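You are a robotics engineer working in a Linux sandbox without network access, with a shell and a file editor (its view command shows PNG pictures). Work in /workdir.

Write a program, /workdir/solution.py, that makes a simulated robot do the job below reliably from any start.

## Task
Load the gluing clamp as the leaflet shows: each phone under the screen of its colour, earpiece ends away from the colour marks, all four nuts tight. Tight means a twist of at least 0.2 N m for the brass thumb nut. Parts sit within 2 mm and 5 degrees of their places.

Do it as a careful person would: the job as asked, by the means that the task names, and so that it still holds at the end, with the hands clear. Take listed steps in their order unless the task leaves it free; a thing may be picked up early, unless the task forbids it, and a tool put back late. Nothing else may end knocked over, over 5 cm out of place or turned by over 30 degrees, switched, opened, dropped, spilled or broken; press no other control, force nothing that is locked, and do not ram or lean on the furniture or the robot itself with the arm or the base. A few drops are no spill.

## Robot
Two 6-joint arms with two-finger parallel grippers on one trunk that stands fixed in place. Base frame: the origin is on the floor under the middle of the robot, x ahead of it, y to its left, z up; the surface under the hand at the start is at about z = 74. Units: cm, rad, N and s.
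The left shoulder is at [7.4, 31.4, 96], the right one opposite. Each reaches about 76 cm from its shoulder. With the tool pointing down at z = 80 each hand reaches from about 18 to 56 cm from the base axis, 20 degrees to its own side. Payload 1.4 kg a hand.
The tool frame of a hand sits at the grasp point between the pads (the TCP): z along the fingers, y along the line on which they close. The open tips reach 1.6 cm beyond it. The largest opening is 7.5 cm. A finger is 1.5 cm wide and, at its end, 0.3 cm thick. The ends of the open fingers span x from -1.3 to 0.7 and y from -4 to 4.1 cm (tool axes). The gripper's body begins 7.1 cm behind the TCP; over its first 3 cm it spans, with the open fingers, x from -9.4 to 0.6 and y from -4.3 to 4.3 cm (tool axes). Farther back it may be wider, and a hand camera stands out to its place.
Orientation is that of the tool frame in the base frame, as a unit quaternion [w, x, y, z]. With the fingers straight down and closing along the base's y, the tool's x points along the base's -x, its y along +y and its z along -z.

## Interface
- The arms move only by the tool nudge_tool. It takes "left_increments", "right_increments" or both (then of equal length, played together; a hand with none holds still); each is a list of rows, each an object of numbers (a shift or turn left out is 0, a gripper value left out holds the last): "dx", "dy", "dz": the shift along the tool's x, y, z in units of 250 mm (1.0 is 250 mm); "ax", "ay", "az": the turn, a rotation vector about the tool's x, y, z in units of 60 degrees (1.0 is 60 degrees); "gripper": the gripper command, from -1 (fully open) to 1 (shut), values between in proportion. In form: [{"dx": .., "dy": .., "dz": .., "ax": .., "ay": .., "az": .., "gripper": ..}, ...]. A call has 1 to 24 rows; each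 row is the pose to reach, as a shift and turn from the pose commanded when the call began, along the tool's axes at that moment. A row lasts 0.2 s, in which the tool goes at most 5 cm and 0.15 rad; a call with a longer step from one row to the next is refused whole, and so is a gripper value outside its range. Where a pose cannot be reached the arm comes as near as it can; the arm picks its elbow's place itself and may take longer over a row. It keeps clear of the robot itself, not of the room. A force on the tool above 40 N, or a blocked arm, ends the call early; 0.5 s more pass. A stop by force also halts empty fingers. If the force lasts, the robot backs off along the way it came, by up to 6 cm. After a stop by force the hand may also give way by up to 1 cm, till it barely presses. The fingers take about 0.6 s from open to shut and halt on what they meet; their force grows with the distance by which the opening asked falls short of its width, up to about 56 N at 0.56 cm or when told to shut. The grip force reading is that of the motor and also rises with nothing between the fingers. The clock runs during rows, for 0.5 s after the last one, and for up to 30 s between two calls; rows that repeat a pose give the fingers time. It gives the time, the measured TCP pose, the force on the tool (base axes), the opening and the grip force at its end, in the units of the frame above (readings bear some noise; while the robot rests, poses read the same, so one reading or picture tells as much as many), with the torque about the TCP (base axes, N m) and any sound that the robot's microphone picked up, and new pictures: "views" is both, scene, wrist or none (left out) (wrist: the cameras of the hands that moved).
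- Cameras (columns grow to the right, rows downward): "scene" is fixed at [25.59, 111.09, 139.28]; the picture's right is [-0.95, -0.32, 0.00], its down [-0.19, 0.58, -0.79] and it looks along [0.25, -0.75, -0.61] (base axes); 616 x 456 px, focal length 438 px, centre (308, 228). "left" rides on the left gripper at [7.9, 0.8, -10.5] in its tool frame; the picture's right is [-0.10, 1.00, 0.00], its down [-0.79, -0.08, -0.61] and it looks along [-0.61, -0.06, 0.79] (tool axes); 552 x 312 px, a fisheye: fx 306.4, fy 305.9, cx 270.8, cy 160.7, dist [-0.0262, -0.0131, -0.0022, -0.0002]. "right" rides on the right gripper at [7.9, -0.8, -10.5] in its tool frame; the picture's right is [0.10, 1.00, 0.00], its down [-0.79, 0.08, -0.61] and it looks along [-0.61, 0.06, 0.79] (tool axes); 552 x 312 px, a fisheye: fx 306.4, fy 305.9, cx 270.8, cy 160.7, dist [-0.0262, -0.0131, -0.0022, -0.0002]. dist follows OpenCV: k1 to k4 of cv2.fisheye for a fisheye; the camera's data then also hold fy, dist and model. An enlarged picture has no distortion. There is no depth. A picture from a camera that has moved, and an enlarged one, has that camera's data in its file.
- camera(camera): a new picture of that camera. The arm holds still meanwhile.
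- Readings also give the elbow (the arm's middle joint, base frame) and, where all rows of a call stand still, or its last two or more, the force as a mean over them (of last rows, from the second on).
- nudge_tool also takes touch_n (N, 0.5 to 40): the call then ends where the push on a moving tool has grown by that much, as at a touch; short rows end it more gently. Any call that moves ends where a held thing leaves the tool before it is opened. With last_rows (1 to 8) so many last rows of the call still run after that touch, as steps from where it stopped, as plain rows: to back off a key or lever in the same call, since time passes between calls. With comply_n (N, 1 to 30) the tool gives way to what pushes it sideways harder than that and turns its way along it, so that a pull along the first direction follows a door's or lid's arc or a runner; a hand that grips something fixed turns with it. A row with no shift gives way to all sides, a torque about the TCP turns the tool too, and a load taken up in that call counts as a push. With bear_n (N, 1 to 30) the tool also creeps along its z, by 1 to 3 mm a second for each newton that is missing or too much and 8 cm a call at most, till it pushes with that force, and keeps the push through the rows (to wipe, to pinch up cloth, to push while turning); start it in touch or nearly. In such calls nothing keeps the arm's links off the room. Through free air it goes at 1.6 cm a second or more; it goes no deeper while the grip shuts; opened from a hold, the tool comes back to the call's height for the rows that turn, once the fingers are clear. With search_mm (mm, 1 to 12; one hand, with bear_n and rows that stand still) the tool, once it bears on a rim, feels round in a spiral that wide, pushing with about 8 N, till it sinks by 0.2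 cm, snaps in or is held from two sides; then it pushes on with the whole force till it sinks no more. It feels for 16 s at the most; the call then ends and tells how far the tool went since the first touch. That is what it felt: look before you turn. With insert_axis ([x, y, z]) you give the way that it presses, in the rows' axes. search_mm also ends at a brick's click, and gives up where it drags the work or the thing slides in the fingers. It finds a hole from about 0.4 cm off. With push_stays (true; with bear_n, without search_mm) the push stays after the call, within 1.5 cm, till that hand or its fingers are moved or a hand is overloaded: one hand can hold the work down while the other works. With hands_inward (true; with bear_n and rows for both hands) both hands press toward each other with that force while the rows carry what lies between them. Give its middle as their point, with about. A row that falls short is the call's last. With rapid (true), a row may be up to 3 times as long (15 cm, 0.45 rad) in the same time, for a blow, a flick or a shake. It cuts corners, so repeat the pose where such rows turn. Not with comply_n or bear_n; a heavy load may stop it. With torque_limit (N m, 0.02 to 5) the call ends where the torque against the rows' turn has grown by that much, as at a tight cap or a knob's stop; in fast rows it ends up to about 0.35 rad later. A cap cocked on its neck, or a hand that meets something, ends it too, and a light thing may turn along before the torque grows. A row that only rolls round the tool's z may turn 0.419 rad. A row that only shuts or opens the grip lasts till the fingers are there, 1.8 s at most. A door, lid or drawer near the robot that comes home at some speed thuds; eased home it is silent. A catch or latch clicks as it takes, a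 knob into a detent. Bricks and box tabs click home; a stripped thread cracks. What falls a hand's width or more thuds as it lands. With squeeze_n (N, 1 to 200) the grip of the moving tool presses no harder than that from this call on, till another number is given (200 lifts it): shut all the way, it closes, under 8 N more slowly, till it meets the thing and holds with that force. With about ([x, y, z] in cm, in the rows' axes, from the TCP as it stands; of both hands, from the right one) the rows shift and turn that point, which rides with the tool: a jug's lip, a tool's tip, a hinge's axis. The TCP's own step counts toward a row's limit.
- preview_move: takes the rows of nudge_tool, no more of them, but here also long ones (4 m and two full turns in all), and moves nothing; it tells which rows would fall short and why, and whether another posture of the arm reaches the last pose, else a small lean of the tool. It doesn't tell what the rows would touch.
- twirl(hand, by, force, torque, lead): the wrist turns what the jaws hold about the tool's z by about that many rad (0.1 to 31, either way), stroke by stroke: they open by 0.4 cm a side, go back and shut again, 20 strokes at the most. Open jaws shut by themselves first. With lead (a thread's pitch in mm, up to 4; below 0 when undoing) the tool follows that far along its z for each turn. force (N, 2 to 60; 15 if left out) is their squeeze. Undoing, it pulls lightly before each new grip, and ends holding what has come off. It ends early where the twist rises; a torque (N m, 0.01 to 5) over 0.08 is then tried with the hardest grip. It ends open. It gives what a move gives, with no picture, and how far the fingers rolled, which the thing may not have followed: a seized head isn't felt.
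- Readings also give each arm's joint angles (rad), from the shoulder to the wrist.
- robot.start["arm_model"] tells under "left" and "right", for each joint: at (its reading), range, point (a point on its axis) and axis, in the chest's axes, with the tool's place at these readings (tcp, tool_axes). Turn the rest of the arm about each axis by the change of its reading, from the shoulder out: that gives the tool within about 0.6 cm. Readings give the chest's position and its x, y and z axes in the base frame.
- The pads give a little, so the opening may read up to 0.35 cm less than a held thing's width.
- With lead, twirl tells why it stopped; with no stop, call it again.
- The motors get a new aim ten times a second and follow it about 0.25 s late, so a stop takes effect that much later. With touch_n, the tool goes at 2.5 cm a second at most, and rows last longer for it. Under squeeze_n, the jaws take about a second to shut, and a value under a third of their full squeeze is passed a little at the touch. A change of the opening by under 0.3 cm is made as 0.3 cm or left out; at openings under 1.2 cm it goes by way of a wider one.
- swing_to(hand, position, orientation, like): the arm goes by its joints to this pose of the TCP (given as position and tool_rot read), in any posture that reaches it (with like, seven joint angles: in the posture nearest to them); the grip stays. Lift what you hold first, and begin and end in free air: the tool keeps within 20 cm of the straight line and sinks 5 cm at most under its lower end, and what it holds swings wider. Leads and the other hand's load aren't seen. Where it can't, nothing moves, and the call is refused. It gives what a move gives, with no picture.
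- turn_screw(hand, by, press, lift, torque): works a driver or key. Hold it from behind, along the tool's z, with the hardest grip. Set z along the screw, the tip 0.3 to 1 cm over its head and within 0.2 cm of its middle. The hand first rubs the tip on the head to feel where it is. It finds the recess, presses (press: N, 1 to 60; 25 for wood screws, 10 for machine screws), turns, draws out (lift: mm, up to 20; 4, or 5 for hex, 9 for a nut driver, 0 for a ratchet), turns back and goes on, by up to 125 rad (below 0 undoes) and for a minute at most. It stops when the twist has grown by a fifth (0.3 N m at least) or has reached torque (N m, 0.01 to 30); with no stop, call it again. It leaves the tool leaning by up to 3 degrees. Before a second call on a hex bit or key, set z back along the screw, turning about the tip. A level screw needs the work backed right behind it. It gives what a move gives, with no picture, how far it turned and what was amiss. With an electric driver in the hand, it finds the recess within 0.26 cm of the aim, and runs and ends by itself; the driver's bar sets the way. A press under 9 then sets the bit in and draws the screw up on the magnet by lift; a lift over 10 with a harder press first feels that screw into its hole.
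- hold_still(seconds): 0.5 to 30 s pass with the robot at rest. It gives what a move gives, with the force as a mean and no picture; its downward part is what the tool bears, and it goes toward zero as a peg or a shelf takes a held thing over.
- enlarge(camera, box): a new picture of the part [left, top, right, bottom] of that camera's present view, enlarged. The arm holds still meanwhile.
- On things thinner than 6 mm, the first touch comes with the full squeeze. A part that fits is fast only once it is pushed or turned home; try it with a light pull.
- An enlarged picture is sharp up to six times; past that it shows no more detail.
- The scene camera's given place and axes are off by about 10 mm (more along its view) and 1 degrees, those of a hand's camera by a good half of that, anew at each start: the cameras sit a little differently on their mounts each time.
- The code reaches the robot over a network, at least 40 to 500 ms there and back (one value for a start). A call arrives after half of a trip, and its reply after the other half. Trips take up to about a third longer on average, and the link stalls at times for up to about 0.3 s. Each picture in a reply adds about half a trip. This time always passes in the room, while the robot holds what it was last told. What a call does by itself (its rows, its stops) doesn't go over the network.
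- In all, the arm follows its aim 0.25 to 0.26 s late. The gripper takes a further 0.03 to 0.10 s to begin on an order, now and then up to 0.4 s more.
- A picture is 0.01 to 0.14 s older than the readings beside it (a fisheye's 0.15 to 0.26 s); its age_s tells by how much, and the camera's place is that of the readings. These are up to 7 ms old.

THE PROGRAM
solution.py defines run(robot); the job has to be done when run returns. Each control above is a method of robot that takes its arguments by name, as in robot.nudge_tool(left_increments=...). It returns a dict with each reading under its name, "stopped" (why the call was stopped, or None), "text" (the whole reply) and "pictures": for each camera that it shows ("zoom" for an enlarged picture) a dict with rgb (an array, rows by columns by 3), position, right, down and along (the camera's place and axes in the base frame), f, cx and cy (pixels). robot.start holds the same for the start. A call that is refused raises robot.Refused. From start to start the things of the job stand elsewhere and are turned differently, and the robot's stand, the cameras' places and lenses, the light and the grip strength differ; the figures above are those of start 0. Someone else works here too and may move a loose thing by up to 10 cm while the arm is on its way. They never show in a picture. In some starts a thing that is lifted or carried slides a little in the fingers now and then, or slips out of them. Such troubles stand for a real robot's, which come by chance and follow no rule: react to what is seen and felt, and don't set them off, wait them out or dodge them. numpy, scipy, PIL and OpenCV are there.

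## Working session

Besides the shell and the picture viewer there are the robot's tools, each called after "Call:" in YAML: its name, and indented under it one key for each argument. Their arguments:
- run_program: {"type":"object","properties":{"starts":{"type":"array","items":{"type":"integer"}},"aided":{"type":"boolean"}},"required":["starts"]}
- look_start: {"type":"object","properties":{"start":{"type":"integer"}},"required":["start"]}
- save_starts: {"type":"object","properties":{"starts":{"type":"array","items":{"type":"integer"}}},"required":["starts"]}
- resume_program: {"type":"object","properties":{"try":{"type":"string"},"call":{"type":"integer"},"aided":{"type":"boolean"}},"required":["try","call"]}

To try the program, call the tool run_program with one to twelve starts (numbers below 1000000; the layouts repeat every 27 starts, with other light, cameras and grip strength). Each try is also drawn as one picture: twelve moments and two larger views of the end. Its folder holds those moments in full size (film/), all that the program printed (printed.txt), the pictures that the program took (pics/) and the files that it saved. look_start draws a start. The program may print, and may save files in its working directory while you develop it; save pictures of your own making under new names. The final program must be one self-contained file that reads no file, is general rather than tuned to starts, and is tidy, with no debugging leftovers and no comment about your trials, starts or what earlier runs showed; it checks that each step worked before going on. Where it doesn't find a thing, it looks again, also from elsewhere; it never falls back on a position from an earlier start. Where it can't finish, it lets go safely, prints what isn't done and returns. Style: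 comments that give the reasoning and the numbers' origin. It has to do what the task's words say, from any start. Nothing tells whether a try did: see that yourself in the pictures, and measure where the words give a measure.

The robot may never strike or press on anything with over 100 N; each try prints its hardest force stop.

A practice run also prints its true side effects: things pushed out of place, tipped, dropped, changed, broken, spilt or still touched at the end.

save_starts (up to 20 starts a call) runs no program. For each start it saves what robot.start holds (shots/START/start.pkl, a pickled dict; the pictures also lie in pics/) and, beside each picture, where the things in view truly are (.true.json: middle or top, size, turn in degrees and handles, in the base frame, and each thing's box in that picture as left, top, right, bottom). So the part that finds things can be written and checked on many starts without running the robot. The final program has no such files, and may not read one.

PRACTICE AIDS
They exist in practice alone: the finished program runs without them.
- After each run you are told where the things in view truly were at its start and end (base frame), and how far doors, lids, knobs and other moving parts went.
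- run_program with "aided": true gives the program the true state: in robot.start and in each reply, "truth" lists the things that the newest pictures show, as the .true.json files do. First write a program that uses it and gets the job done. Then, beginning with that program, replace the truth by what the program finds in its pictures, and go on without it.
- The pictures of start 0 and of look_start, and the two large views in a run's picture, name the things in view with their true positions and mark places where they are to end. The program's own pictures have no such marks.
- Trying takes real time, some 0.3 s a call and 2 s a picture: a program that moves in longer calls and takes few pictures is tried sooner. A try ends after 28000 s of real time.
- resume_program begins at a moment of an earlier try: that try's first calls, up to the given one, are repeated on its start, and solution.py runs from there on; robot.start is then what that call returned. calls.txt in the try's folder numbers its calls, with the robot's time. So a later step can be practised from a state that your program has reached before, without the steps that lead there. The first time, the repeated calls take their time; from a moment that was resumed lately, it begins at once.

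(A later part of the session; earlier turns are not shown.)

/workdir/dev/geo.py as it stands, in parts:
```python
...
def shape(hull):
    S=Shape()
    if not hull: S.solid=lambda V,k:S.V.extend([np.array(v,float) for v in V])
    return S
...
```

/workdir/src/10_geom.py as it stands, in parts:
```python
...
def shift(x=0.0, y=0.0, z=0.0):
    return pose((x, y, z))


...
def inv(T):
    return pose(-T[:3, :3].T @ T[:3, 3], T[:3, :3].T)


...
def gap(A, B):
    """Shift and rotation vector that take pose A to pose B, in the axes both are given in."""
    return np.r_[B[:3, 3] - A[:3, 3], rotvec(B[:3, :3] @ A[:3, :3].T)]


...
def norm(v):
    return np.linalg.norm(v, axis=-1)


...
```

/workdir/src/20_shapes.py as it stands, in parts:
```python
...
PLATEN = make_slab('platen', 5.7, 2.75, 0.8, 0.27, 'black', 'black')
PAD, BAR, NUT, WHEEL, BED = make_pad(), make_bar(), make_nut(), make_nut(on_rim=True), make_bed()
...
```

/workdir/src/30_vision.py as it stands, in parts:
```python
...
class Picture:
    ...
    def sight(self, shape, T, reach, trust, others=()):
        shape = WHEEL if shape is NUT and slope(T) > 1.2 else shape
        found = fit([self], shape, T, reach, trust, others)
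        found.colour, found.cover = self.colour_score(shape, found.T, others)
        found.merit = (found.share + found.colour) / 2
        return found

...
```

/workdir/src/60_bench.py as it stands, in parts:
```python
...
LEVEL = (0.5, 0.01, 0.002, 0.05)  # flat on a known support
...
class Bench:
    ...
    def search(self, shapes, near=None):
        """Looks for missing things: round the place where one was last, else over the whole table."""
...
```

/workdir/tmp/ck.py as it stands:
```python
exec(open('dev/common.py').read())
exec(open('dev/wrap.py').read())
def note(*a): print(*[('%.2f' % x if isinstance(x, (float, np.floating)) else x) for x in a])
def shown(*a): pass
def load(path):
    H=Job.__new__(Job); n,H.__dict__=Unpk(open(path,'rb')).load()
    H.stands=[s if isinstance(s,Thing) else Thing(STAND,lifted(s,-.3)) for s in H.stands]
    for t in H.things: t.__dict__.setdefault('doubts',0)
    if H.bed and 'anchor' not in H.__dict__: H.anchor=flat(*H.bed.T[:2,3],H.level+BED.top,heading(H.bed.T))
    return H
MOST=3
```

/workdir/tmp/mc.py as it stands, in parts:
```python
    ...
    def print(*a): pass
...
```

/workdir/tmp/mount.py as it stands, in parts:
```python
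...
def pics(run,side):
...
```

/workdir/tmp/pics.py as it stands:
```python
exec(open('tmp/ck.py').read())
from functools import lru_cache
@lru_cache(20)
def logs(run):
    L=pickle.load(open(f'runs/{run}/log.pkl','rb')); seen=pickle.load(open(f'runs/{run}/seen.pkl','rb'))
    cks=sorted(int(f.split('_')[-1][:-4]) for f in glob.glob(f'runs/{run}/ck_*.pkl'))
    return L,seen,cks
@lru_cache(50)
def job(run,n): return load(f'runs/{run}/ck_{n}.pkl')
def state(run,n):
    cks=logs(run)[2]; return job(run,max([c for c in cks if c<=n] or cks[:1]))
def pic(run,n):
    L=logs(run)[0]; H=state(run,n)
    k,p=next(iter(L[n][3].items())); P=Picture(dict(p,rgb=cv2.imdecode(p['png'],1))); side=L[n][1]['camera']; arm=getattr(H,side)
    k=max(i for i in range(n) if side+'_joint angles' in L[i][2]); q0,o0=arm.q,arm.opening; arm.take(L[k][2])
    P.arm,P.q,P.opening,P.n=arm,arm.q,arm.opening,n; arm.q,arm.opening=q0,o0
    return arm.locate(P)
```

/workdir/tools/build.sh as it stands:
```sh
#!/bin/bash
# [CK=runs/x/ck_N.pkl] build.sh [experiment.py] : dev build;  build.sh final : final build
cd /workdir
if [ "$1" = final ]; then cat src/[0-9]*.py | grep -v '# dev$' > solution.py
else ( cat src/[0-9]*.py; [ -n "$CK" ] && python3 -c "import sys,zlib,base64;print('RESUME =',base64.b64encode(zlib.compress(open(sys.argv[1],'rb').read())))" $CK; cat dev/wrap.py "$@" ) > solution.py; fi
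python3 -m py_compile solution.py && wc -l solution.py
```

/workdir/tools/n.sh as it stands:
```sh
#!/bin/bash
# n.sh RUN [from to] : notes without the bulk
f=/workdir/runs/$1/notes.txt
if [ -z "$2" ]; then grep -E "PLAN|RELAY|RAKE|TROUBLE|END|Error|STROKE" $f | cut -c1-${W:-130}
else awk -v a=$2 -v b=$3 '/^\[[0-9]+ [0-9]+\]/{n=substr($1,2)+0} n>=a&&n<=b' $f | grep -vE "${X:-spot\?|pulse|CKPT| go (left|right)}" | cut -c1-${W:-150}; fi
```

```bash
cd /workdir && tools/build.sh >/dev/null; cat > tmp/st2.py <<'E'
exec(open('tmp/pics.py').read())
import re,sys
np.set_printoptions(precision=2,suppress=True,linewidth=200)
kind=sys.argv[1]; out=[]
for d in sorted(glob.glob('runs/029_*')+glob.glob('runs/030_*')):
    run=d[5:]; N=open(d+'/notes.txt').read().split('\n')
    for l in N:
        m=re.match(r'\[(\d+) \d+\] CHECK '+kind,l)
        if not m: continue
        n=int(m[1]); L,S,cks=logs(run); H=state(run,n); P=pic(run,n)
        mine={s[1]:s for s in S if s[0]==n}
        if 'bed' not in mine or kind not in mine: continue
        bed,top=mine['bed'][2],mine[kind][2]
        under=[t for t in H.things if t.seat is not None and t.shape.kind==('pad' if kind=='platen' else 'screen') and norm((bed@t.seat-top)[:2,3])<1.5]
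        if not under: continue
        t=under[0]; T=bed@t.seat; sh=PLATEN if kind=='platen' else PAD
        seen=P.sight(t.shape,T,0.3,LEVEL,[(sh.solids[0],top)])
        g=gap(t.seat,inv(bed)@seen.T)*[1,1,1,57,57,57]
        out.append(np.r_[g[[0,1,5]],seen.share,seen.count])
        print(run,n,'%.2f %d'%(seen.share,seen.count),g[[0,1,5]],np.sqrt(np.diag(seen.spread))[[0,1,5]]*[1,1,57],'seat',gap(shift(0,round(t.seat[1,3]/8.4)*8.4,t.seat[2,3]),t.seat)[:2])
out=np.array(out); print(np.median(out,0),np.percentile(np.abs(out-np.median(out,0)),[68,95],axis=0))
E
timeout 550 python3 tmp/st2.py platen
```

```text
029_start28 435 0.00 0 [ 0.00  0.00 -0.00] [0.50 0.50 2.85] seat [-0.10 -0.02]
029_start28 496 0.00 0 [0.00 0.00 0.00] [0.50 0.50 2.85] seat [-0.03 -0.08]
029_start28 550 0.00 0 [-0.00 -0.00  0.00] [0.50 0.50 2.85] seat [-0.02 -0.05]
029_start29 555 0.00 0 [-0.00 -0.00 -0.00] [0.50 0.50 2.85] seat [-0.01 -0.11]
029_start29 619 0.00 0 [ 0.00 -0.00 -0.00] [0.50 0.50 2.85] seat [-0.03  0.01]
029_start29 676 0.00 0 [0.00 0.00 0.00] [0.50 0.50 2.85] seat [ 0.06 -0.02]
029_start30 403 0.00 0 [ 0.00  0.00 -0.00] [0.50 0.50 2.85] seat [-0.02  0.03]
029_start30 457 0.00 0 [ 0.00 -0.00  0.00] [0.50 0.50 2.85] seat [-0.06  0.03]
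029_start30 526 0.00 0 [0.00 0.00 0.00] [0.50 0.50 2.85] seat [-0.00  0.03]
029_start31 468 0.00 0 [ 0.00 -0.00  0.00] [0.50 0.50 2.85] seat [ 0.01 -0.04]
029_start31 550 0.00 0 [ 0.00 -0.00 -0.00] [0.50 0.50 2.85] seat [-0.01 -0.02]
029_start31 632 0.00 0 [-0.00  0.00  0.00] [0.50 0.50 2.85] seat [0.06 0.00]
029_start33 502 0.00 0 [0.00 0.00 0.00] [0.50 0.50 2.85] seat [ 0.05 -0.04]
029_start33 562 0.00 0 [ 0.00  0.00 -0.00] [0.50 0.50 2.85] seat [0.00 0.03]
029_start33 643 0.00 0 [-0.00  0.00  0.00] [0.50 0.50 2.85] seat [-0.04 -0.12]
029_start35 539 0.00 0 [ 0.00  0.00 -0.00] [0.50 0.50 2.85] seat [-0.03 -0.00]
029_start35 582 0.00 0 [-0.00 -0.00 -0.00] [0.50 0.50 2.85] seat [0.01 0.03]
029_start35 639 0.00 0 [ 0.00 -0.00 -0.00] [0.50 0.50 2.85] seat [ 0.03 -0.06]
029_start38 420 0.00 0 [0.00 0.00 0.00] [0.50 0.50 2.85] seat [0.03 0.06]
029_start38 471 0.00 0 [0.00 0.00 0.00] [0.50 0.50 2.85] seat [0.01 0.00]
029_start38 562 0.00 0 [-0.00  0.00 -0.00] [0.50 0.50 2.85] seat [ 0.04 -0.06]
029_start39 594 0.00 0 [ 0.00 -0.00 -0.00] [0.50 0.50 2.85] seat [0.08 0.03]
029_start39 652 0.00 0 [-0.00  0.00 -0.00] [0.50 0.50 2.85] seat [-0.00  0.02]
029_start39 710 0.00 0 [-0.00  0.00 -0.00] [0.50 0.50 2.85] seat [ 0.04 -0.04]
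029_start40 499 0.00 0 [-0.00  0.00  0.00] [0.50 0.50 2.85] seat [0.04 0.03]
029_start40 562 0.00 0 [ 0.00 -0.00  0.00] [0.50 0.50 2.85] seat [ 0.06 -0.01]
029_start40 620 0.00 0 [0.00 0.00 0.00] [0.50 0.50 2.85] seat [ 0.01 -0.03]
029_start93 627 0.00 0 [-0.00  0.00  0.00] [0.50 0.50 2.85] seat [ 0.08 -0.02]
029_start93 691 0.00 0 [-0.00 -0.00  0.00] [0.50 0.50 2.85] seat [-0.02 -0.01]
029_start93 749 0.00 0 [ 0.00 -0.00 -0.00] [0.50 0.50 2.85] seat [0.08 0.02]
030_start14 551 0.00 0 [-0.00  0.00  0.00] [0.50 0.50 2.85] seat [-0.00  0.01]
030_start14 614 0.00 0 [ 0.00  0.00 -0.00] [0.50 0.50 2.85] seat [ 0.05 -0.03]
030_start14 706 0.00 0 [ 0.00 -0.00  0.00] [0.50 0.50 2.85] seat [0.03 0.08]
030_start15 575 0.00 0 [-0.00 -0.00  0.00] [0.50 0.50 2.85] seat [-0.06  0.07]
030_start15 638 0.00 0 [ 0.00  0.00 -0.00] [0.50 0.50 2.85] seat [-0.06 -0.03]
030_start15 695 0.00 0 [0.00 0.00 0.00] [0.50 0.50 2.85] seat [-0.02 -0.02]
030_start16 428 0.00 0 [ 0.00  0.00 -0.00] [0.50 0.50 2.85] seat [-0.05 -0.02]
030_start16 495 0.00 0 [0.00 0.00 0.00] [0.50 0.50 2.85] seat [-0.09  0.07]
030_start16 549 0.00 0 [-0.00  0.00 -0.00] [0.50 0.50 2.85] seat [ 0.01 -0.02]
030_start17 454 0.00 0 [ 0.00 -0.00  0.00] [0.50 0.50 2.85] seat [-0.02 -0.00]
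030_start17 491 0.00 0 [ 0.00  0.00 -0.00] [0.50 0.50 2.85] seat [-0.09  0.00]
030_start17 551 0.00 0 [0.00 0.00 0.00] [0.50 0.50 2.85] seat [-0.01 -0.11]
030_start18 636 0.00 0 [ 0.00 -0.00  0.00] [0.50 0.50 2.85] seat [-0.01 -0.04]
030_start18 697 0.00 0 [ 0.00  0.00 -0.00] [0.50 0.50 2.85] seat [ 0.07 -0.00]
030_start18 767 0.00 0 [-0.00  0.00 -0.00] [0.50 0.50 2.85] seat [-0.07 -0.02]
030_start18 771 0.00 0 [-0.00  0.00 -0.00] [0.50 0.50 2.85] seat [-0.07 -0.02]
030_start18 805 0.00 0 [-0.00  0.00  0.00] [0.50 0.50 2.85] seat [-0.07 -0.02]
030_start19 682 0.00 0 [ 0.00 -0.00 -0.00] [0.50 0.50 2.85] seat [-0.04 -0.06]
030_start19 741 0.00 0 [ 0.00  0.00 -0.00] [0.50 0.50 2.85] seat [ 0.01 -0.06]
030_start19 820 0.00 0 [-0.00 -0.00  0.00] [0.50 0.50 2.85] seat [0.04 0.02]
030_start20 393 0.00 0 [ 0.00 -0.00 -0.00] [0.50 0.50 2.85] seat [-0.02  0.04]
030_start20 466 0.00 0 [ 0.00 -0.00 -0.00] [0.50 0.50 2.85] seat [0.08 0.02]
030_start20 518 0.00 0 [0.00 0.00 0.00] [0.50 0.50 2.85] seat [ 0.05 -0.05]
030_start21 434 0.00 0 [ 0.00 -0.00  0.00] [0.50 0.50 2.85] seat [-0.01  0.03]
030_start21 466 0.00 0 [-0.00 -0.00 -0.00] [0.50 0.50 2.85] seat [0.06 0.00]
030_start21 520 0.00 0 [0.00 0.00 0.00] [0.50 0.50 2.85] seat [ 0.09 -0.01]
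030_start22 499 0.00 0 [-0.00 -0.00  0.00] [0.50 0.50 2.85] seat [0.02 0.04]
030_start22 592 0.00 0 [-0.00 -0.00  0.00] [0.50 0.50 2.85] seat [-0.01  0.01]
030_start22 641 0.00 0 [0.00 0.00 0.00] [0.50 0.50 2.85] seat [-0.08  0.00]
030_start23 718 0.00 0 [ 0.00 -0.00 -0.00] [0.50 0.50 2.85] seat [-0.01  0.05]
030_start23 768 0.00 0 [0.00 0.00 0.00] [0.50 0.50 2.85] seat [0.00 0.00]
030_start23 832 0.00 0 [ 0.00  0.00 -0.00] [0.50 0.50 2.85] seat [ 0.01 -0.03]
030_start24 430 0.00 0 [-0.00 -0.00  0.00] [0.50 0.50 2.85] seat [ 0.02 -0.04]
030_start24 498 0.00 0 [ 0.00 -0.00  0.00] [0.50 0.50 2.85] seat [-0.01  0.03]
030_start24 550 0.00 0 [ 0.00  0.00 -0.00] [0.50 0.50 2.85] seat [0.06 0.07]
030_start25 699 0.00 0 [0.00 0.00 0.00] [0.50 0.50 2.85] seat [0.02 0.01]
030_start25 758 0.00 0 [ 0.00  0.00 -0.00] [0.50 0.50 2.85] seat [-0.04 -0.00]
030_start25 863 0.00 0 [ 0.00  0.00 -0.00] [0.50 0.50 2.85] seat [ 0.14 -0.01]
030_start25 867 0.00 0 [0.00 0.00 0.00] [0.50 0.50 2.85] seat [ 0.14 -0.01]
030_start25 969 0.00 0 [0.00 0.00 0.00] [0.50 0.50 2.85] seat [ 0.14 -0.01]
[0.00 0.00 0.00 0.00 0.00] [[0.00 0.00 0.00 0.00 0.00]
 [0.00 0.00 0.00 0.00 0.00]]
```

```bash
cd /workdir && W=170 X="spot\?|pulse|CKPT| go (left|right)|  bed|held" tools/n.sh 030_start18 745 808 | cut -c1-130; python3 tools/ov.py 030_start18 4 0.85 764 767 771 805
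```

```text
[745 1321]   spot platen 0.89 0.91 0.95 172 [ 0.02 -0.00  0.10 -0.01 -0.00  0.00]
[747 1324] lower 2.19 4.72 [-0.66  0.59 -2.17  0.03  0.04  0.00] [-2.7, 1.7, 0.6]
[748 1324]   spot platen 0.88 0.88 0.97 182 [-0.05  0.07 -0.06  0.00  0.00  0.00]
[748 1324] before grip 172.00 [ 0.09  0.00  0.22  0.01  0.01 -0.01]
[750 1328] gripped 5.45 16.10 [ 0.10 -0.09  0.29  0.01  0.01 -0.01]
[752 1329] carry at 80.54 80.54
[755 1337] miss [ 0.18  0.07  2.28 -0.24  0.00  0.16]
[756 1341] hop [-0.07 -0.63  1.30 -0.67 -0.06  0.17] [-0.14  0.05 -0.02] [ 0.17 -0.39 -0.22 -0.14  0.10  0.00] [0.35 1.46 0.81 0.8
[762 1348] miss [ 0.43 -0.07  1.43  0.47 -1.70 -0.16]
[763 1350] lower 1.43 3.75 [-0.43  0.07 -1.46  0.01  0.03  0.00] [-7.4, 1.1, 0.5]
[764 1350] miss [ 0.02 -0.02 -0.00  0.52 -0.01 -0.21]
[767 1352]   spot platen 0.70 0.86 0.92 145 [-0.19 -0.09  0.22  0.00 -0.04 -0.00]
[767 1352]   free 0.70 0.54 [-0.22 -0.05  0.16  0.03 -2.32  0.05]
[767 1352] CHECK platen [-0.22 -0.05  0.16  0.03 -2.32  0.05]
[768 1355] direct cost 0.32
[768 1355] PLAN platen [56.68 21.08 78.28] to [ 0.00 -8.40  2.52] hold [-1.15  0.00  0.97] 16.00 roll 0.07
[770 1358]   spot platen 0.80 0.93 1.00 116 [ 0.48  0.04 -0.04 -0.00  0.06 -0.01]
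[771 1358]   spot platen 0.91 0.97 1.00 148 [ 0.18 -0.06 -0.20  0.00 -0.02  0.00]
[771 1358]   free 0.91 0.90 [ 0.43 -0.10 -0.07 -0.03 -0.22 -0.20]
[771 1358] CHECK platen [ 0.38 -0.09 -0.01  0.01  0.00 -0.22]
[772 1362] hop [ 0.15  0.17 -0.46  0.08  0.12 -0.06] [ 0.14 -0.12  0.07] [ 0.10 -0.47  0.19 -0.33  0.04  0.03] [0.37 1.44 0.81 0.8
[773 1362]   spot platen 0.94 0.87 0.92 169 [-0.03  0.23 -0.00 -0.00  0.01  0.00]
[775 1367] hop [ 0.30  0.28  0.18 -0.19  0.03  0.12] [-0.13 -0.25 -0.32] [-0.05 -0.61  0.10 -0.23  0.02 -0.03] [0.40 1.41 0.79 0.8
[778 1372] lower 1.39 3.64 [-0.33  0.15 -1.43  0.01  0.03  0.00] [-5.0, 0.4, 0.6]
[779 1372]   spot platen 0.87 0.94 0.97 187 [-0.01  0.03  0.07  0.01 -0.01  0.01]
[779 1372] before grip 164.00 [ 0.24  0.02  0.07  0.01  0.00 -0.00]
[781 1375] gripped 5.45 16.20 [ 0.42 -0.05  0.30  0.00 -0.00 -0.00]
[783 1377] carry at 80.41 80.41
[785 1379] miss [-0.30  0.03  1.58  0.22  1.08  0.02]
[794 1390] miss [ 0.53 -0.18  1.75 -0.15 -0.51 -0.13]
[795 1394] hop [-0.11  0.53 -0.24  0.56 -0.22 -0.01] [-0.25  0.09 -0.37] [ 0.00 -0.88  0.29 -0.67  0.13 -0.02] [0.39 1.34 0.80 0.8
[800 1399] miss [ 0.26 -0.09  0.68 -0.17 -1.01  0.15]
[801 1401] lower 0.68 2.73 [-0.25  0.05 -0.76  0.00  0.01 -0.00] [-3.2, 1.2, 0.6]
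[802 1401] miss [ 0.04 -0.05 -0.01 -0.04 -0.20  0.19]
[805 1404]   spot platen 0.85 0.88 0.93 184 [ 0.08 -0.09  0.05  0.00 -0.00  0.00]
[805 1404]   free 0.85 0.86 [ 0.05 -0.05 -0.02  0.04 -0.13  0.18]
[805 1404] CHECK platen [ 0.04 -0.05 -0.01  0.02 -0.03  0.17]
[808 1409] INSPECT platen 0.85 0.86 1.00 105 [-0.12  0.01  0.00  0.00 -0.03  0.00]
[808 1409] INSPECT platen 0.81 0.58 0.69 70 [ 0.03  0.01 -0.00 -0.00  0.01  0.05]
[808 1409] INSPECT platen 0.99 0.56 0.73 98 [ 0.02 -0.04 -0.00  0.02  0.00 -0.12]
[808 1409] direct cost 0.00
[808 1409] PLAN bar [44.85 29.82 75.22] to [-3.60  0.00  3.52] hold [2.65 0.00 0.87] 16.00 roll 0.04
```

View /workdir/tmp/a.png

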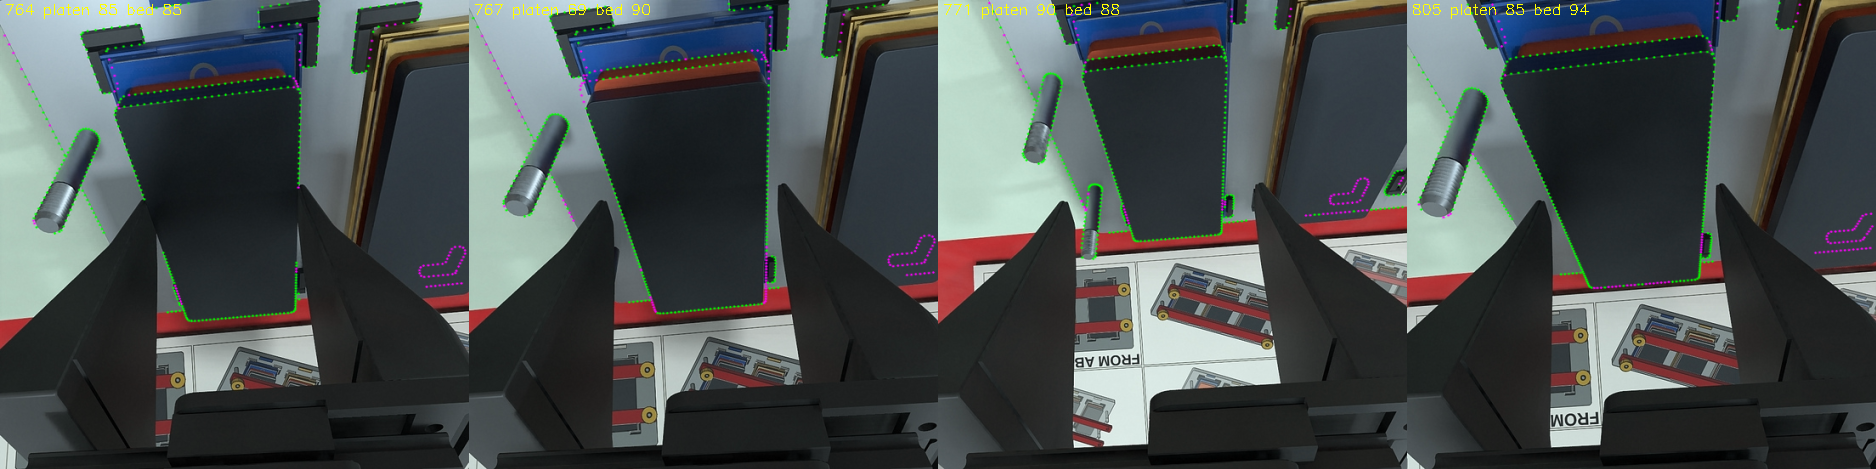

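```bash
cd /workdir && sed -i "s/bed,top=mine\['bed'\]\[2\],mine\[kind\]\[2\]/bed,top=P.T@mine['bed'][2],P.T@mine[kind][2]/" tmp/st2.py && (timeout 550 python3 tmp/st2.py platen > tmp/o1.txt & timeout 550 python3 tmp/st2.py pad > tmp/o2.txt; wait); for f in tmp/o1.txt tmp/o2.txt; do tail -2 $f; python3 - $f <<'E'
import sys,re,numpy as np
for l in open(sys.argv[1]):
    if 'seat' in l:
        v=np.array(re.search(r'\[([^\]]*)\]',l)[1].split(),float); s=float(l.split()[2])
        if np.hypot(*v[:2])>.12 or abs(v[2])>1 or s<.5: print(l.strip())
E
done
```

```text
[ 0.01 -0.00 -0.05  0.87 23.50] [[ 0.03  0.02  0.14  0.13  4.50]
 [ 0.07  0.06  0.59  0.87 23.50]]
029_start38 562 0.00 0 [ 0.00  0.00 -0.00] [0.50 0.50 2.85] seat [ 0.04 -0.06]
029_start40 562 0.37 11 [0.04 0.01 0.02] [0.05 0.14 1.76] seat [ 0.06 -0.01]
030_start15 575 0.43 12 [-0.02 -0.06 -0.21] [0.01 0.11 0.30] seat [-0.06  0.07]
030_start15 638 0.22 5 [ 0.01 -0.00 -0.63] [0.06 0.50 2.05] seat [-0.06 -0.03]
030_start18 767 0.00 0 [-0.00  0.00  0.00] [0.50 0.50 2.85] seat [-0.07 -0.02]
030_start19 741 0.00 0 [0.00 0.00 0.00] [0.50 0.50 2.85] seat [ 0.01 -0.06]
030_start20 466 0.00 0 [-0.00 -0.00  0.00] [0.50 0.50 2.85] seat [0.08 0.02]
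030_start20 518 0.00 0 [ 0.00  0.00 -0.00] [0.50 0.50 2.85] seat [ 0.05 -0.05]
030_start21 434 0.42 10 [ 0.07 -0.00  0.09] [0.01 0.50 0.57] seat [-0.01  0.03]
030_start21 520 0.00 0 [0.00 0.00 0.00] [0.50 0.50 2.85] seat [ 0.09 -0.01]
030_start22 499 0.97 31 [ 0.15 -0.03 -0.25] [0.02 0.03 0.29] seat [0.02 0.04]
030_start22 592 0.86 25 [ 0.20 -0.04 -0.08] [0.03 0.05 0.57] seat [-0.01  0.01]
030_start24 498 0.25 6 [-0.00  0.04 -0.31] [0.04 0.25 1.41] seat [-0.01  0.03]
030_start24 550 0.54 14 [-0.06  0.00  1.08] [0.01 0.04 0.36] seat [0.06 0.07]
030_start25 863 0.84 26 [ 0.01 -0.21 -0.33] [0.02 0.03 0.32] seat [ 0.14 -0.01]
030_start25 867 0.00 0 [ 0.00  0.00 -0.00] [0.50 0.50 2.85] seat [ 0.14 -0.01]
030_start25 969 0.93 27 [ 0.03 -0.12 -0.72] [0.01 0.03 0.31] seat [ 0.14 -0.01]
[ 0.00  0.00 -0.00  0.00  0.00] [[0.00 0.00 0.00 0.00 0.00]
 [0.00 0.00 0.00 0.00 0.00]]
029_start28 310 0.00 0 [ 0.00  0.00 -0.00] [0.50 0.50 2.85] seat [ 0.02 -0.00]
029_start28 348 0.00 0 [0.00 0.00 0.00] [0.50 0.50 2.85] seat [ 0.01 -0.02]
029_start28 398 0.00 0 [-0.00 -0.00  0.00] [0.50 0.50 2.85] seat [ 0.08 -0.01]
029_start29 410 0.00 0 [-0.00 -0.00  0.00] [0.50 0.50 2.85] seat [0.02 0.03]
029_start29 414 0.00 0 [-0.00 -0.00 -0.00] [0.50 0.50 2.85] seat [0.02 0.03]
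029_start29 446 0.00 0 [ 0.00 -0.00  0.00] [0.50 0.50 2.85] seat [ 0.03 -0.03]
029_start29 521 0.00 0 [ 0.00  0.00 -0.00] [0.50 0.50 2.85] seat [ 0.02 -0.03]
029_start30 289 0.00 0 [ 0.00  0.00 -0.00] [0.50 0.50 2.85] seat [ 0.02 -0.01]
029_start30 316 0.00 0 [-0.00  0.00 -0.00] [0.50 0.50 2.85] seat [0.05 0.05]
029_start30 368 0.00 0 [ 0.00  0.00 -0.00] [0.50 0.50 2.85] seat [ 0.04 -0.01]
029_start31 367 0.00 0 [ 0.00  0.00 -0.00] [0.50 0.50 2.85] seat [0.02 0.03]
029_start31 389 0.00 0 [0.00 0.00 0.00] [0.50 0.50 2.85] seat [ 0.03 -0.03]
029_start31 427 0.00 0 [ 0.00  0.00 -0.00] [0.50 0.50 2.85] seat [ 0.07 -0.02]
029_start33 336 0.00 0 [0.00 0.00 0.00] [0.50 0.50 2.85] seat [ 0.03 -0.04]
029_start33 367 0.00 0 [-0.00  0.00  0.00] [0.50 0.50 2.85] seat [0.03 0.02]
029_start33 412 0.00 0 [ 0.00 -0.00 -0.00] [0.50 0.50 2.85] seat [ 0.08 -0.02]
029_start33 416 0.00 0 [ 0.00 -0.00 -0.00] [0.50 0.50 2.85] seat [ 0.08 -0.02]
029_start33 441 0.00 0 [ 0.00 -0.00 -0.00] [0.50 0.50 2.85] seat [ 0.08 -0.02]
029_start33 445 0.00 0 [-0.00 -0.00 -0.00] [0.50 0.50 2.85] seat [ 0.08 -0.02]
029_start35 410 0.00 0 [-0.00  0.00 -0.00] [0.50 0.50 2.85] seat [ 0.05 -0.03]
029_start35 439 0.00 0 [-0.00  0.00  0.00] [0.50 0.50 2.85] seat [ 0.05 -0.00]
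029_start35 512 0.00 0 [ 0.00 -0.00  0.00] [0.50 0.50 2.85] seat [ 0.08 -0.04]
029_start38 323 0.00 0 [-0.00  0.00 -0.00] [0.50 0.50 2.85] seat [ 0.03 -0.02]
029_start38 351 0.00 0 [-0.00  0.00  0.00] [0.50 0.50 2.85] seat [-0.00  0.00]
029_start38 385 0.00 0 [-0.00 -0.00 -0.00] [0.50 0.50 2.85] seat [0.05 0.00]
029_start39 463 0.00 0 [-0.00  0.00  0.00] [0.50 0.50 2.85] seat [ 0.06 -0.01]
029_start39 487 0.00 0 [0.00 0.00 0.00] [0.50 0.50 2.85] seat [ 0.04 -0.00]
029_start39 539 0.00 0 [ 0.00  0.00 -0.00] [0.50 0.50 2.85] seat [ 0.06 -0.01]
029_start40 297 0.00 0 [-0.00 -0.00 -0.00] [0.50 0.50 2.85] seat [ 0.04 -0.01]
029_start40 327 0.00 0 [ 0.00 -0.00  0.00] [0.50 0.50 2.85] seat [0.03 0.01]
029_start40 464 0.00 0 [ 0.00  0.00 -0.00] [0.50 0.50 2.85] seat [ 0.05 -0.04]
029_start93 463 0.00 0 [-0.00  0.00  0.00] [0.50 0.50 2.85] seat [ 0.11 -0.04]
029_start93 491 0.00 0 [-0.00 -0.00  0.00] [0.50 0.50 2.85] seat [ 0.07 -0.01]
029_start93 548 0.00 0 [ 0.00 -0.00  0.00] [0.50 0.50 2.85] seat [ 0.10 -0.06]
030_start14 406 0.00 0 [ 0.00 -0.00  0.00] [0.50 0.50 2.85] seat [ 0.03 -0.05]
030_start14 439 0.00 0 [ 0.00  0.00 -0.00] [0.50 0.50 2.85] seat [ 0.01 -0.00]
030_start14 498 0.00 0 [ 0.00 -0.00 -0.00] [0.50 0.50 2.85] seat [ 0.09 -0.01]
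030_start15 316 0.00 0 [-0.00  0.00 -0.00] [0.50 0.50 2.85] seat [ 0.02 -0.03]
030_start15 400 0.00 0 [ 0.00  0.00 -0.00] [0.50 0.50 2.85] seat [0.02 0.00]
030_start15 440 0.00 0 [ 0.00 -0.00 -0.00] [0.50 0.50 2.85] seat [ 0.05 -0.02]
030_start16 325 0.00 0 [0.00 0.00 0.00] [0.50 0.50 2.85] seat [ 0.03 -0.00]
030_start16 360 0.00 0 [ 0.00  0.00 -0.00] [0.50 0.50 2.85] seat [ 0.04 -0.03]
030_start16 364 0.00 0 [-0.00  0.00 -0.00] [0.50 0.50 2.85] seat [ 0.04 -0.03]
030_start16 398 0.00 0 [-0.00  0.00 -0.00] [0.50 0.50 2.85] seat [ 0.04 -0.02]
030_start17 370 0.00 0 [ 0.00  0.00 -0.00] [0.50 0.50 2.85] seat [0.02 0.01]
030_start17 392 0.00 0 [-0.00  0.00 -0.00] [0.50 0.50 2.85] seat [ 0.12 -0.03]
030_start17 426 0.00 0 [-0.00  0.00  0.00] [0.50 0.50 2.85] seat [ 0.03 -0.02]
030_start18 458 0.00 0 [ 0.00 -0.00 -0.00] [0.50 0.50 2.85] seat [ 0.05 -0.00]
030_start18 495 0.00 0 [ 0.00  0.00 -0.00] [0.50 0.50 2.85] seat [ 0.06 -0.00]
030_start18 571 0.00 0 [0.00 0.00 0.00] [0.50 0.50 2.85] seat [ 0.04 -0.05]
030_start19 524 0.00 0 [ 0.00 -0.00  0.00] [0.50 0.50 2.85] seat [ 0.01 -0.01]
030_start19 566 0.00 0 [ 0.00  0.00 -0.00] [0.50 0.50 2.85] seat [ 0.02 -0.03]
030_start19 609 0.00 0 [0.00 0.00 0.00] [0.50 0.50 2.85] seat [ 0.05 -0.03]
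030_start20 291 0.00 0 [-0.00 -0.00  0.00] [0.50 0.50 2.85] seat [ 0.03 -0.00]
030_start20 323 0.00 0 [0.00 0.00 0.00] [0.50 0.50 2.85] seat [0.01 0.02]
030_start20 357 0.00 0 [0.00 0.00 0.00] [0.50 0.50 2.85] seat [ 0.06 -0.06]
030_start21 322 0.00 0 [ 0.00 -0.00 -0.00] [0.50 0.50 2.85] seat [0.01 0.02]
030_start21 346 0.00 0 [-0.00  0.00  0.00] [0.50 0.50 2.85] seat [ 0.03 -0.01]
030_start21 388 0.00 0 [ 0.00  0.00 -0.00] [0.50 0.50 2.85] seat [ 0.03 -0.04]
030_start22 326 0.00 0 [-0.00 -0.00  0.00] [0.50 0.50 2.85] seat [0.02 0.02]
030_start22 353 0.00 0 [ 0.00 -0.00  0.00] [0.50 0.50 2.85] seat [-0.00  0.03]
030_start22 409 0.00 0 [ 0.00  0.00 -0.00] [0.50 0.50 2.85] seat [ 0.05 -0.03]
030_start23 574 0.00 0 [ 0.00 -0.00 -0.00] [0.50 0.50 2.85] seat [0.06 0.01]
030_start23 614 0.00 0 [ 0.00 -0.00  0.00] [0.50 0.50 2.85] seat [ 0.08 -0.03]
030_start23 653 0.00 0 [ 0.00  0.00 -0.00] [0.50 0.50 2.85] seat [0.07 0.02]
030_start24 331 0.00 0 [-0.00 -0.00 -0.00] [0.50 0.50 2.85] seat [0.01 0.06]
030_start24 358 0.00 0 [-0.00  0.00 -0.00] [0.50 0.50 2.85] seat [0.06 0.00]
030_start24 384 0.00 0 [ 0.00  0.00 -0.00] [0.50 0.50 2.85] seat [ 0.07 -0.03]
030_start25 505 0.00 0 [0.00 0.00 0.00] [0.50 0.50 2.85] seat [0.13 0.04]
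030_start25 549 0.00 0 [0.00 0.00 0.00] [0.50 0.50 2.85] seat [ 0.01 -0.02]
030_start25 584 0.00 0 [ 0.00 -0.00  0.00] [0.50 0.50 2.85] seat [0.01 0.05]
030_start25 588 0.00 0 [ 0.00 -0.00 -0.00] [0.50 0.50 2.85] seat [0.01 0.05]
030_start25 602 0.84 75 [ 0.09 -0.25 -0.04] [0.02 0.01 0.12] seat [0.01 0.05]
030_start25 644 0.00 0 [ 0.00 -0.00 -0.00] [0.50 0.50 2.85] seat [0.01 0.05]
```

```bash
cd /workdir && sed -n '/^class Solid/,/^class Shape/p' src/*.py; sed -n '/^class Shape/,/^# ----/p' src/10_geom.py src/20_shapes.py | head -70
```

```text
class Solid:
    """A convex body: it has an outline, and it hides what lies behind it."""

    def __init__(self, vertices, tint=None, room=np.inf):
        self.vertices, self.tint, self.room = np.array(vertices, float), tint, room
        hull = ConvexHull(self.vertices)
        self.faces = hull.equations
        self.planes = np.unique(self.faces.round(6), axis=0)
        self.edges = np.array([(tri[k - 1], tri[k - 2], f, other[k])
                               for f, (tri, other) in enumerate(zip(hull.simplices, hull.neighbors))
                               for k in range(3)
                               if other[k] > f and self.faces[f, :3] @ self.faces[other[k], :3] < 1 - 1e-6])

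    def outline(self, eye):
        """Ends and outward directions of the edges between faces turned to and from the eye."""
        front = self.faces[:, :3] @ eye + self.faces[:, 3] > 0
        a, b, f, g = self.edges[front[self.edges[:, 2]] != front[self.edges[:, 3]]].T
        return self.vertices[a], self.vertices[b], self.faces[f, :3] + self.faces[g, :3]

    def creases(self, eye):
        """The same for the square edges between two faces that are both turned to the eye."""
        front = self.faces[:, :3] @ eye + self.faces[:, 3] > 0.5
        f, g = self.edges[:, 2:].T
        a, b, f, g = self.edges[front[f] & front[g] & ((self.faces[f] * self.faces[g])[:, :3].sum(1) < 0.1)].T
        return self.vertices[a], self.vertices[b], self.faces[f, :3] - self.faces[g, :3]

    def hides(self, eye, points, margin, far=1.0):
        """Whether the sight lines to the points, up to `far` times their length, pass through."""
        start = self.planes[:, :3] @ eye + self.planes[:, 3] - margin
        rate = (points - eye) @ self.planes[:, :3].T
        t = -start / np.where(np.abs(rate) < 1e-9, 1e-9, rate)
        return np.where(rate < 0, t, 0).max(1).clip(0) < np.minimum(np.where(rate < 0, 99, t).min(1), far)

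    def clearance(self, points):
        """A lower bound of each point's distance; below 0 inside."""
        return (points @ self.planes[:, :3].T + self.planes[:, 3]).max(1)


# ---------------------------------------------------------------- the parts

class Shape:
class Shape:
    """What a thing looks like. Its origin is the middle of its top face, u runs along it, w up."""

    def __init__(self, name, half, thick, period=2 * np.pi):
        self.name, self.half, self.thick, self.period = name, np.array(half), thick, period
        self.kind = name.split()[-1]
        # Height of the top face over the table as laid out: the mat is 0.4 thick, a screen's stand 0.85.
        self.top = thick + (1.25 if self.kind == 'screen' else 0.4)
        self.solids, self.lines, self.patches = [], [], []
        a, b = half
        skin = circle(a, 16) if period == 0 else np.vstack([frame(a - 0.1, b - 0.1, 0.2, 0.5), grid(-a, a, -b, b, 1.0)])
        self.skin = np.c_[skin, np.zeros(len(skin))]

    def solid(self, vertices, tint=None, room=np.inf):
        """`room` is how far an edge is from the next one that it could be taken for."""
        self.solids.append(Solid(vertices, tint, room))

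    def line(self, a, b, outward, tint, room=np.inf):
        """A printed edge, with more of the tint on its inner side."""
        self.lines.append((np.array(a, float), np.array(b, float), np.array(outward, float), tint, room))

    def rectangle(self, u0, u1, v0, v1, tint, room=np.inf, trim=0.1, w=0.02):
        for u, out in ((u0, -1), (u1, 1)):
            self.line((u, v0 + trim, w), (u, v1 - trim, w), (out, 0, 0), tint, room)
        for v, out in ((v0, -1), (v1, 1)):
            self.line((u0 + trim, v, w), (u1 - trim, v, w), (0, out, 0), tint, room)

    def ring(self, centre, radius, tint, room=np.inf, w=0.0):
        for d in circle(1, 12):
            middle, side = np.r_[centre + radius * d, w], 0.24 * radius * np.array([-d[1], d[0], 0])
            self.line(middle - side, middle + side, (*d, 0), tint, room)

    def patch(self, colour, weight, points, plane=np.eye(4)):
        """Points that show the colour class, or with a weight below 0 do not."""
        self.patches.append((colour, weight, apply(plane, np.c_[points, np.zeros(len(points))])))

    def edge_points(self, eye, step, blur):
        """Points along the edges that the eye sees, with direction, outward direction and tint."""
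        edges = [(*line[:4], -1) for line in self.lines if line[4] > blur]
        for i, solid in enumerate(self.solids):
            if solid.tint and solid.room > blur:
                edges += [(*edge, solid.tint, i) for edge in zip(*solid.outline(eye))]
        if self.kind in ('pad', 'platen', 'nut') and blur < 0.2:
            edges += [(*edge, 'any', 0) for edge in zip(*self.solids[0].creases(eye))]
        a, b, out, tint, owner = map(np.array, zip(*edges))
        count = np.floor(norm(b - a) / step + 0.7).astype(int)
        e = np.repeat(np.arange(len(a)), count)
        t = (np.arange(len(e)) - np.repeat(np.cumsum(count) - count, count) + 0.5) / count[e]
        points, keep = a[e] + t[:, None] * (b - a)[e], np.ones(len(e), bool)
        # An outline in front of another solid of the same thing has no contrast, so it goes too.
        far = np.where(owner[e] < 0, 0.985, 9.0)
        for i, solid in enumerate(self.solids):
            keep &= ~solid.hides(eye, points, 0.02, far) | (owner[e] == i)
        e = e[keep]
        return points[keep], unit(b - a)[e], out[e], tint[e]


# All sizes below are in cm and were measured in enlarged pictures of the parts.
COLOURS = ('white', 'gold', 'blue')
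PHONE_HALF = {'white': (5.8, 2.8), 'gold': (6.2, 2.95), 'blue': (6.6, 3.1)}
NEST_V = {'white': 8.4, 'gold': 0.0, 'blue': -8.4}
STUD_U, STUD_V, STUD_TOP = 3.6, 13.3, 5.1
FACE = 0.35  # tool x of the fingers' side that faces the camera; the tip ends 1.3 behind it
TIP = np.array([0.15, 0, 1.8])  # the point between the fingers that meets a table first, in the tool frame
ON_RIM = turn(y=np.pi / 2) @ shift(z=0.45)  # a nut that stands on its rim, in a level frame at the rim's middle
RIM_TINT = {'white': 'light', 'gold': 'gold', 'blue': 'blue'}


def own_colour(shape, colour, points, weight):
    for other, cast in (('gold', 'warm'), ('blue', 'cool')):
```

```bash
cd /workdir && X="spot|pulse|CKPT| go (left|right)|  bed|held|hop|direct|free" W=130 tools/n.sh 030_start23 250 300 | head -24; echo; X="spot|pulse|CKPT| go (left|right)|  bed|held|hop|direct|free" W=130 tools/n.sh 030_start23 425 510 | head -50; echo;  X="spot|pulse|CKPT| go (left|right)|  bed|held|hop|direct|free" W=130 tools/n.sh 029_start93 205 230 | head -12; echo;  X="spot|pulse|CKPT| go (left|right)|  bed|held|hop|direct|free" W=130 tools/n.sh 028_start4 250 280 | head -14
```

```text
[250 478] miss [ 0.05  0.04  0.13  0.67 -0.91  0.11]
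[253 480] CHECK white screen [ 0.02 -0.24  0.07 -1.25 -0.04 -0.72]
[254 482] PLAN white screen [56.42 16.76 76.47] to [0.00 8.40 0.92] hold [-1.15  0.00  1.47] 16.00 roll 0.14
[257 484] CHECK white screen [ 0.06 -0.25  0.00 -0.02 -0.01 -0.81]
[260 490] lower 1.09 3.36 [-0.47  0.07 -1.34  0.01  0.03  0.00] [-1.5, 0.3, 1.3]
[261 490] before grip 164.00 [ 0.02 -0.01 -0.10  0.00  0.00 -0.00]
[263 492] gripped 5.55 9.70 [ 0.06  0.08 -0.02  0.01  0.00 -0.00]
[263 492] TROUBLE the fingers missed the white screen
[265 496] PLAN white screen [56.38 16.79 76.37] to [0.00 8.40 0.92] hold [0.85 0.00 1.47] 16.00 roll 0.26
[268 498] CHECK white screen [ 0.06  0.01 -0.01  0.01  0.03 -0.38]
[270 501] INSPECT white screen 0.89 0.87 0.87 178 [ 0.00  0.01 -0.00 -0.01  0.00 -0.26]
[270 501] INSPECT gold phone 0.95 0.97 1.00 305 [-0.04 -0.02 -0.00  0.01  0.05 -0.17]
[270 501] INSPECT blue phone 0.99 0.97 0.80 184 [-0.06 -0.06 -0.00  0.01  0.05 -0.14]
[270 501] RELAY right blue screen [ 40.71 -21.06  75.30] to [ 40.73 -12.06  75.33] -2.08 hold [-1.15  0.00  1.50] 0.00
[277 517] lower 1.25 3.80 [-0.72 -0.18 -1.34 -0.01  0.04 -0.00] [-0.5, -0.6, 1.7]
[278 517] before grip 180.00 [ 0.07 -0.00  0.02  0.00  0.00 -0.00]
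[280 520] gripped 5.77 14.80 [ 0.11 -0.03  0.10  0.00 -0.00 -0.00]
[282 522] carry at 77.63 77.63
[286 530] lower 1.04 3.38 [-0.49 -0.23 -0.97 -0.01  0.02  0.00] [-2.7, -1.7, 1.6]
[289 531] set down [ 0.05 -0.08  0.00  0.31 -0.58 -0.41]
[290 534] PLAN blue screen [ 40.78 -12.14  75.33] to [ 0.00 -8.40  0.92] hold [-0.54  0.00  1.35] 29.00 roll 0.23

[426 744] miss [ 0.30 -0.05  0.87 -0.07 -1.24 -0.04]
[431 749] miss [ 0.39 -0.02  1.08 -0.13 -1.22 -0.07]
[434 752] miss [ 0.27 -0.10  1.09 -0.26 -1.06 -0.17]
[435 754] lower 1.09 3.13 [-0.28  0.18 -1.06  0.01  0.01  0.00] [0.3, -1.0, 2.6]
[436 754] miss [ 0.01  0.01  0.07  0.12 -0.38 -0.13]
[439 756] CHECK gold screen [ 0.28 -0.08  0.05 -0.07 -0.89 -0.33]
[440 758] PLAN gold screen [56.35  8.50 76.46] to [0.00 0.00 0.92] hold [-1.65  0.00  1.47] 16.00 roll 0.12
[443 760] CHECK gold screen [ 0.36 -0.07  0.00  0.00 -0.09 -0.35]
[448 770] lower 1.29 3.40 [-0.51  0.19 -1.55  0.01  0.03 -0.00] [-3.6, 0.7, 0.7]
[449 770] before grip 164.00 [ 0.06  0.06 -0.18  0.00  0.00  0.00]
[451 772] gripped 5.86 9.80 [ 0.09  0.04 -0.11  0.00 -0.00  0.00]
[451 772] TROUBLE the fingers missed the gold screen
[453 776] PLAN gold screen [56.32  8.54 76.38] to [0.00 0.00 0.92] hold [-3.65  0.00  1.47] 16.00 roll 0.14
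[456 778] CHECK gold screen [ 0.34 -0.03 -0.01  0.05 -0.74 -0.60]
[460 786] lower 1.44 3.54 [-0.32  0.15 -1.07  0.01  0.02  0.00] [0.2, -0.2, 1.6]
[463 787] before grip 164.00 [-0.01 -0.01  0.04  0.02  0.00  0.00]
[465 789] gripped 5.83 16.40 [ 0.01 -0.03  0.06  0.02  0.00  0.00]
[465 789] TROUBLE the fingers missed the gold screen
[467 793] PLAN gold screen [56.34  8.57 76.38] to [0.00 0.00 0.92] hold [0.63 0.00 1.42] 23.00 roll 0.09
[470 795] CHECK gold screen [ 0.33 -0.03 -0.02 -0.04 -0.94 -0.41]
[473 801] lower 1.08 3.13 [-0.25  0.12 -0.90  0.01  0.01  0.00] [-2.3, 0.3, 1.5]
[476 802] before grip 157.00 [ 0.03  0.06 -0.18  0.01  0.00  0.00]
[478 805] gripped 5.83 15.30 [ 0.06  0.07 -0.08  0.00  0.00  0.00]
[478 805] TROUBLE the fingers missed the gold screen
[480 808] PLAN gold screen [56.34  8.61 76.36] to [0.00 0.00 0.92] hold [-1.82  0.00  1.19] 39.00 roll 0.21
[483 811] CHECK gold screen [ 0.37 -0.02  0.05 -0.03 -1.04 -0.40]
[488 819] lower 1.34 3.43 [-0.40  0.24 -1.39  0.01  0.02 -0.00] [-0.3, 0.6, 2.0]
[489 819] before grip 141.00 [ 0.06 -0.01  0.06  0.02 -0.01  0.00]
[491 822] gripped 5.46 11.90 [ 0.17 -0.16  0.22  0.01 -0.02  0.00]
[493 824] carry at 78.79 78.79
[495 826] miss [-0.10  0.22  2.12  0.32  0.35 -0.14]
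[500 834] miss [ 0.28 -0.29  0.97 -0.41 -1.28 -0.01]
[509 843] miss [ 0.26 -0.27  0.98 -0.26 -1.20 -0.24]

[205 411] lower 1.50 3.91 [-0.52  0.07 -1.58  0.00  0.03 -0.00] [-5.4, 0.8, 1.5]
[206 411] miss [ 0.03  0.01  0.08  0.25 -0.09  0.05]
[209 413] CHECK white screen [ 0.55  0.08  0.05  0.01 -0.92  0.61]
[210 416] PLAN white screen [61.38 24.45 76.44] to [0.00 8.40 0.92] hold [-0.87  0.00  1.42] 23.00 roll 0.01
[213 418] CHECK white screen [ 0.56  0.08  0.02  0.00 -0.99  0.62]
[216 424] lower 1.70 4.12 [-0.70  0.01 -2.01  0.00  0.04  0.00] [-5.0, 0.7, 1.4]
[217 424] before grip 157.00 [-0.06  0.04 -0.17  0.00  0.01  0.00]
[219 427] gripped 5.54 14.20 [-0.01 -0.08 -0.05 -0.00  0.00 -0.00]
[219 427] TROUBLE the fingers missed the white screen
[221 431] PLAN white screen [61.35 24.46 76.32] to [0.00 8.40 0.92] hold [-1.65  0.00  1.47] 16.00 roll 0.15
[224 435] CHECK white screen [ 0.54  0.08  0.02  0.05 -0.97  0.58]
[228 443] lower 1.47 3.83 [-0.48  0.01 -1.45  0.00  0.03 -0.00] [-3.0, 0.7, 1.0]

[253 538] miss [ 0.47  0.01  1.22  0.91 -1.43 -0.04]
[254 541] lower 1.22 3.68 [-0.45  0.05 -1.19  0.00  0.03  0.00] [-4.9, 0.1, 2.3]
[255 541] miss [ 0.05  0.03  0.09  0.96 -0.08 -0.10]
[258 544] CHECK white screen [ 0.03 -0.29  0.05 -1.13 -0.28 -1.62]
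[259 546] PLAN white screen [56.05 29.12 76.58] to [0.00 8.40 0.92] hold [-1.40  0.00  1.50] 8.00 roll 0.14
[262 548] CHECK white screen [ 0.06 -0.30  0.00 -0.02 -0.06 -1.65]
[268 559] lower 1.59 4.10 [-0.73  0.09 -2.04  0.00  0.04  0.00] [-5.6, -0.4, 0.8]
[269 559] before grip 172.00 [-0.02  0.09 -0.33  0.00  0.01  0.00]
[271 562] gripped 5.55 10.20 [ 0.16  0.25 -0.04  0.01  0.00  0.00]
[271 562] TROUBLE the fingers missed the white screen
[273 566] PLAN white screen [56.00 29.09 76.49] to [0.00 8.40 0.92] hold [0.85 0.00 1.47] 16.00 roll 0.31
[276 568] CHECK white screen [ 0.07  0.03 -0.01  0.02  0.03 -0.30]
[278 572] INSPECT white screen 0.84 0.92 0.87 167 [-0.00  0.04 -0.00  0.01  0.01 -0.03]
[278 572] INSPECT gold phone 0.96 0.98 1.00 297 [-0.03 -0.02 -0.00 -0.00  0.04 -0.13]
```

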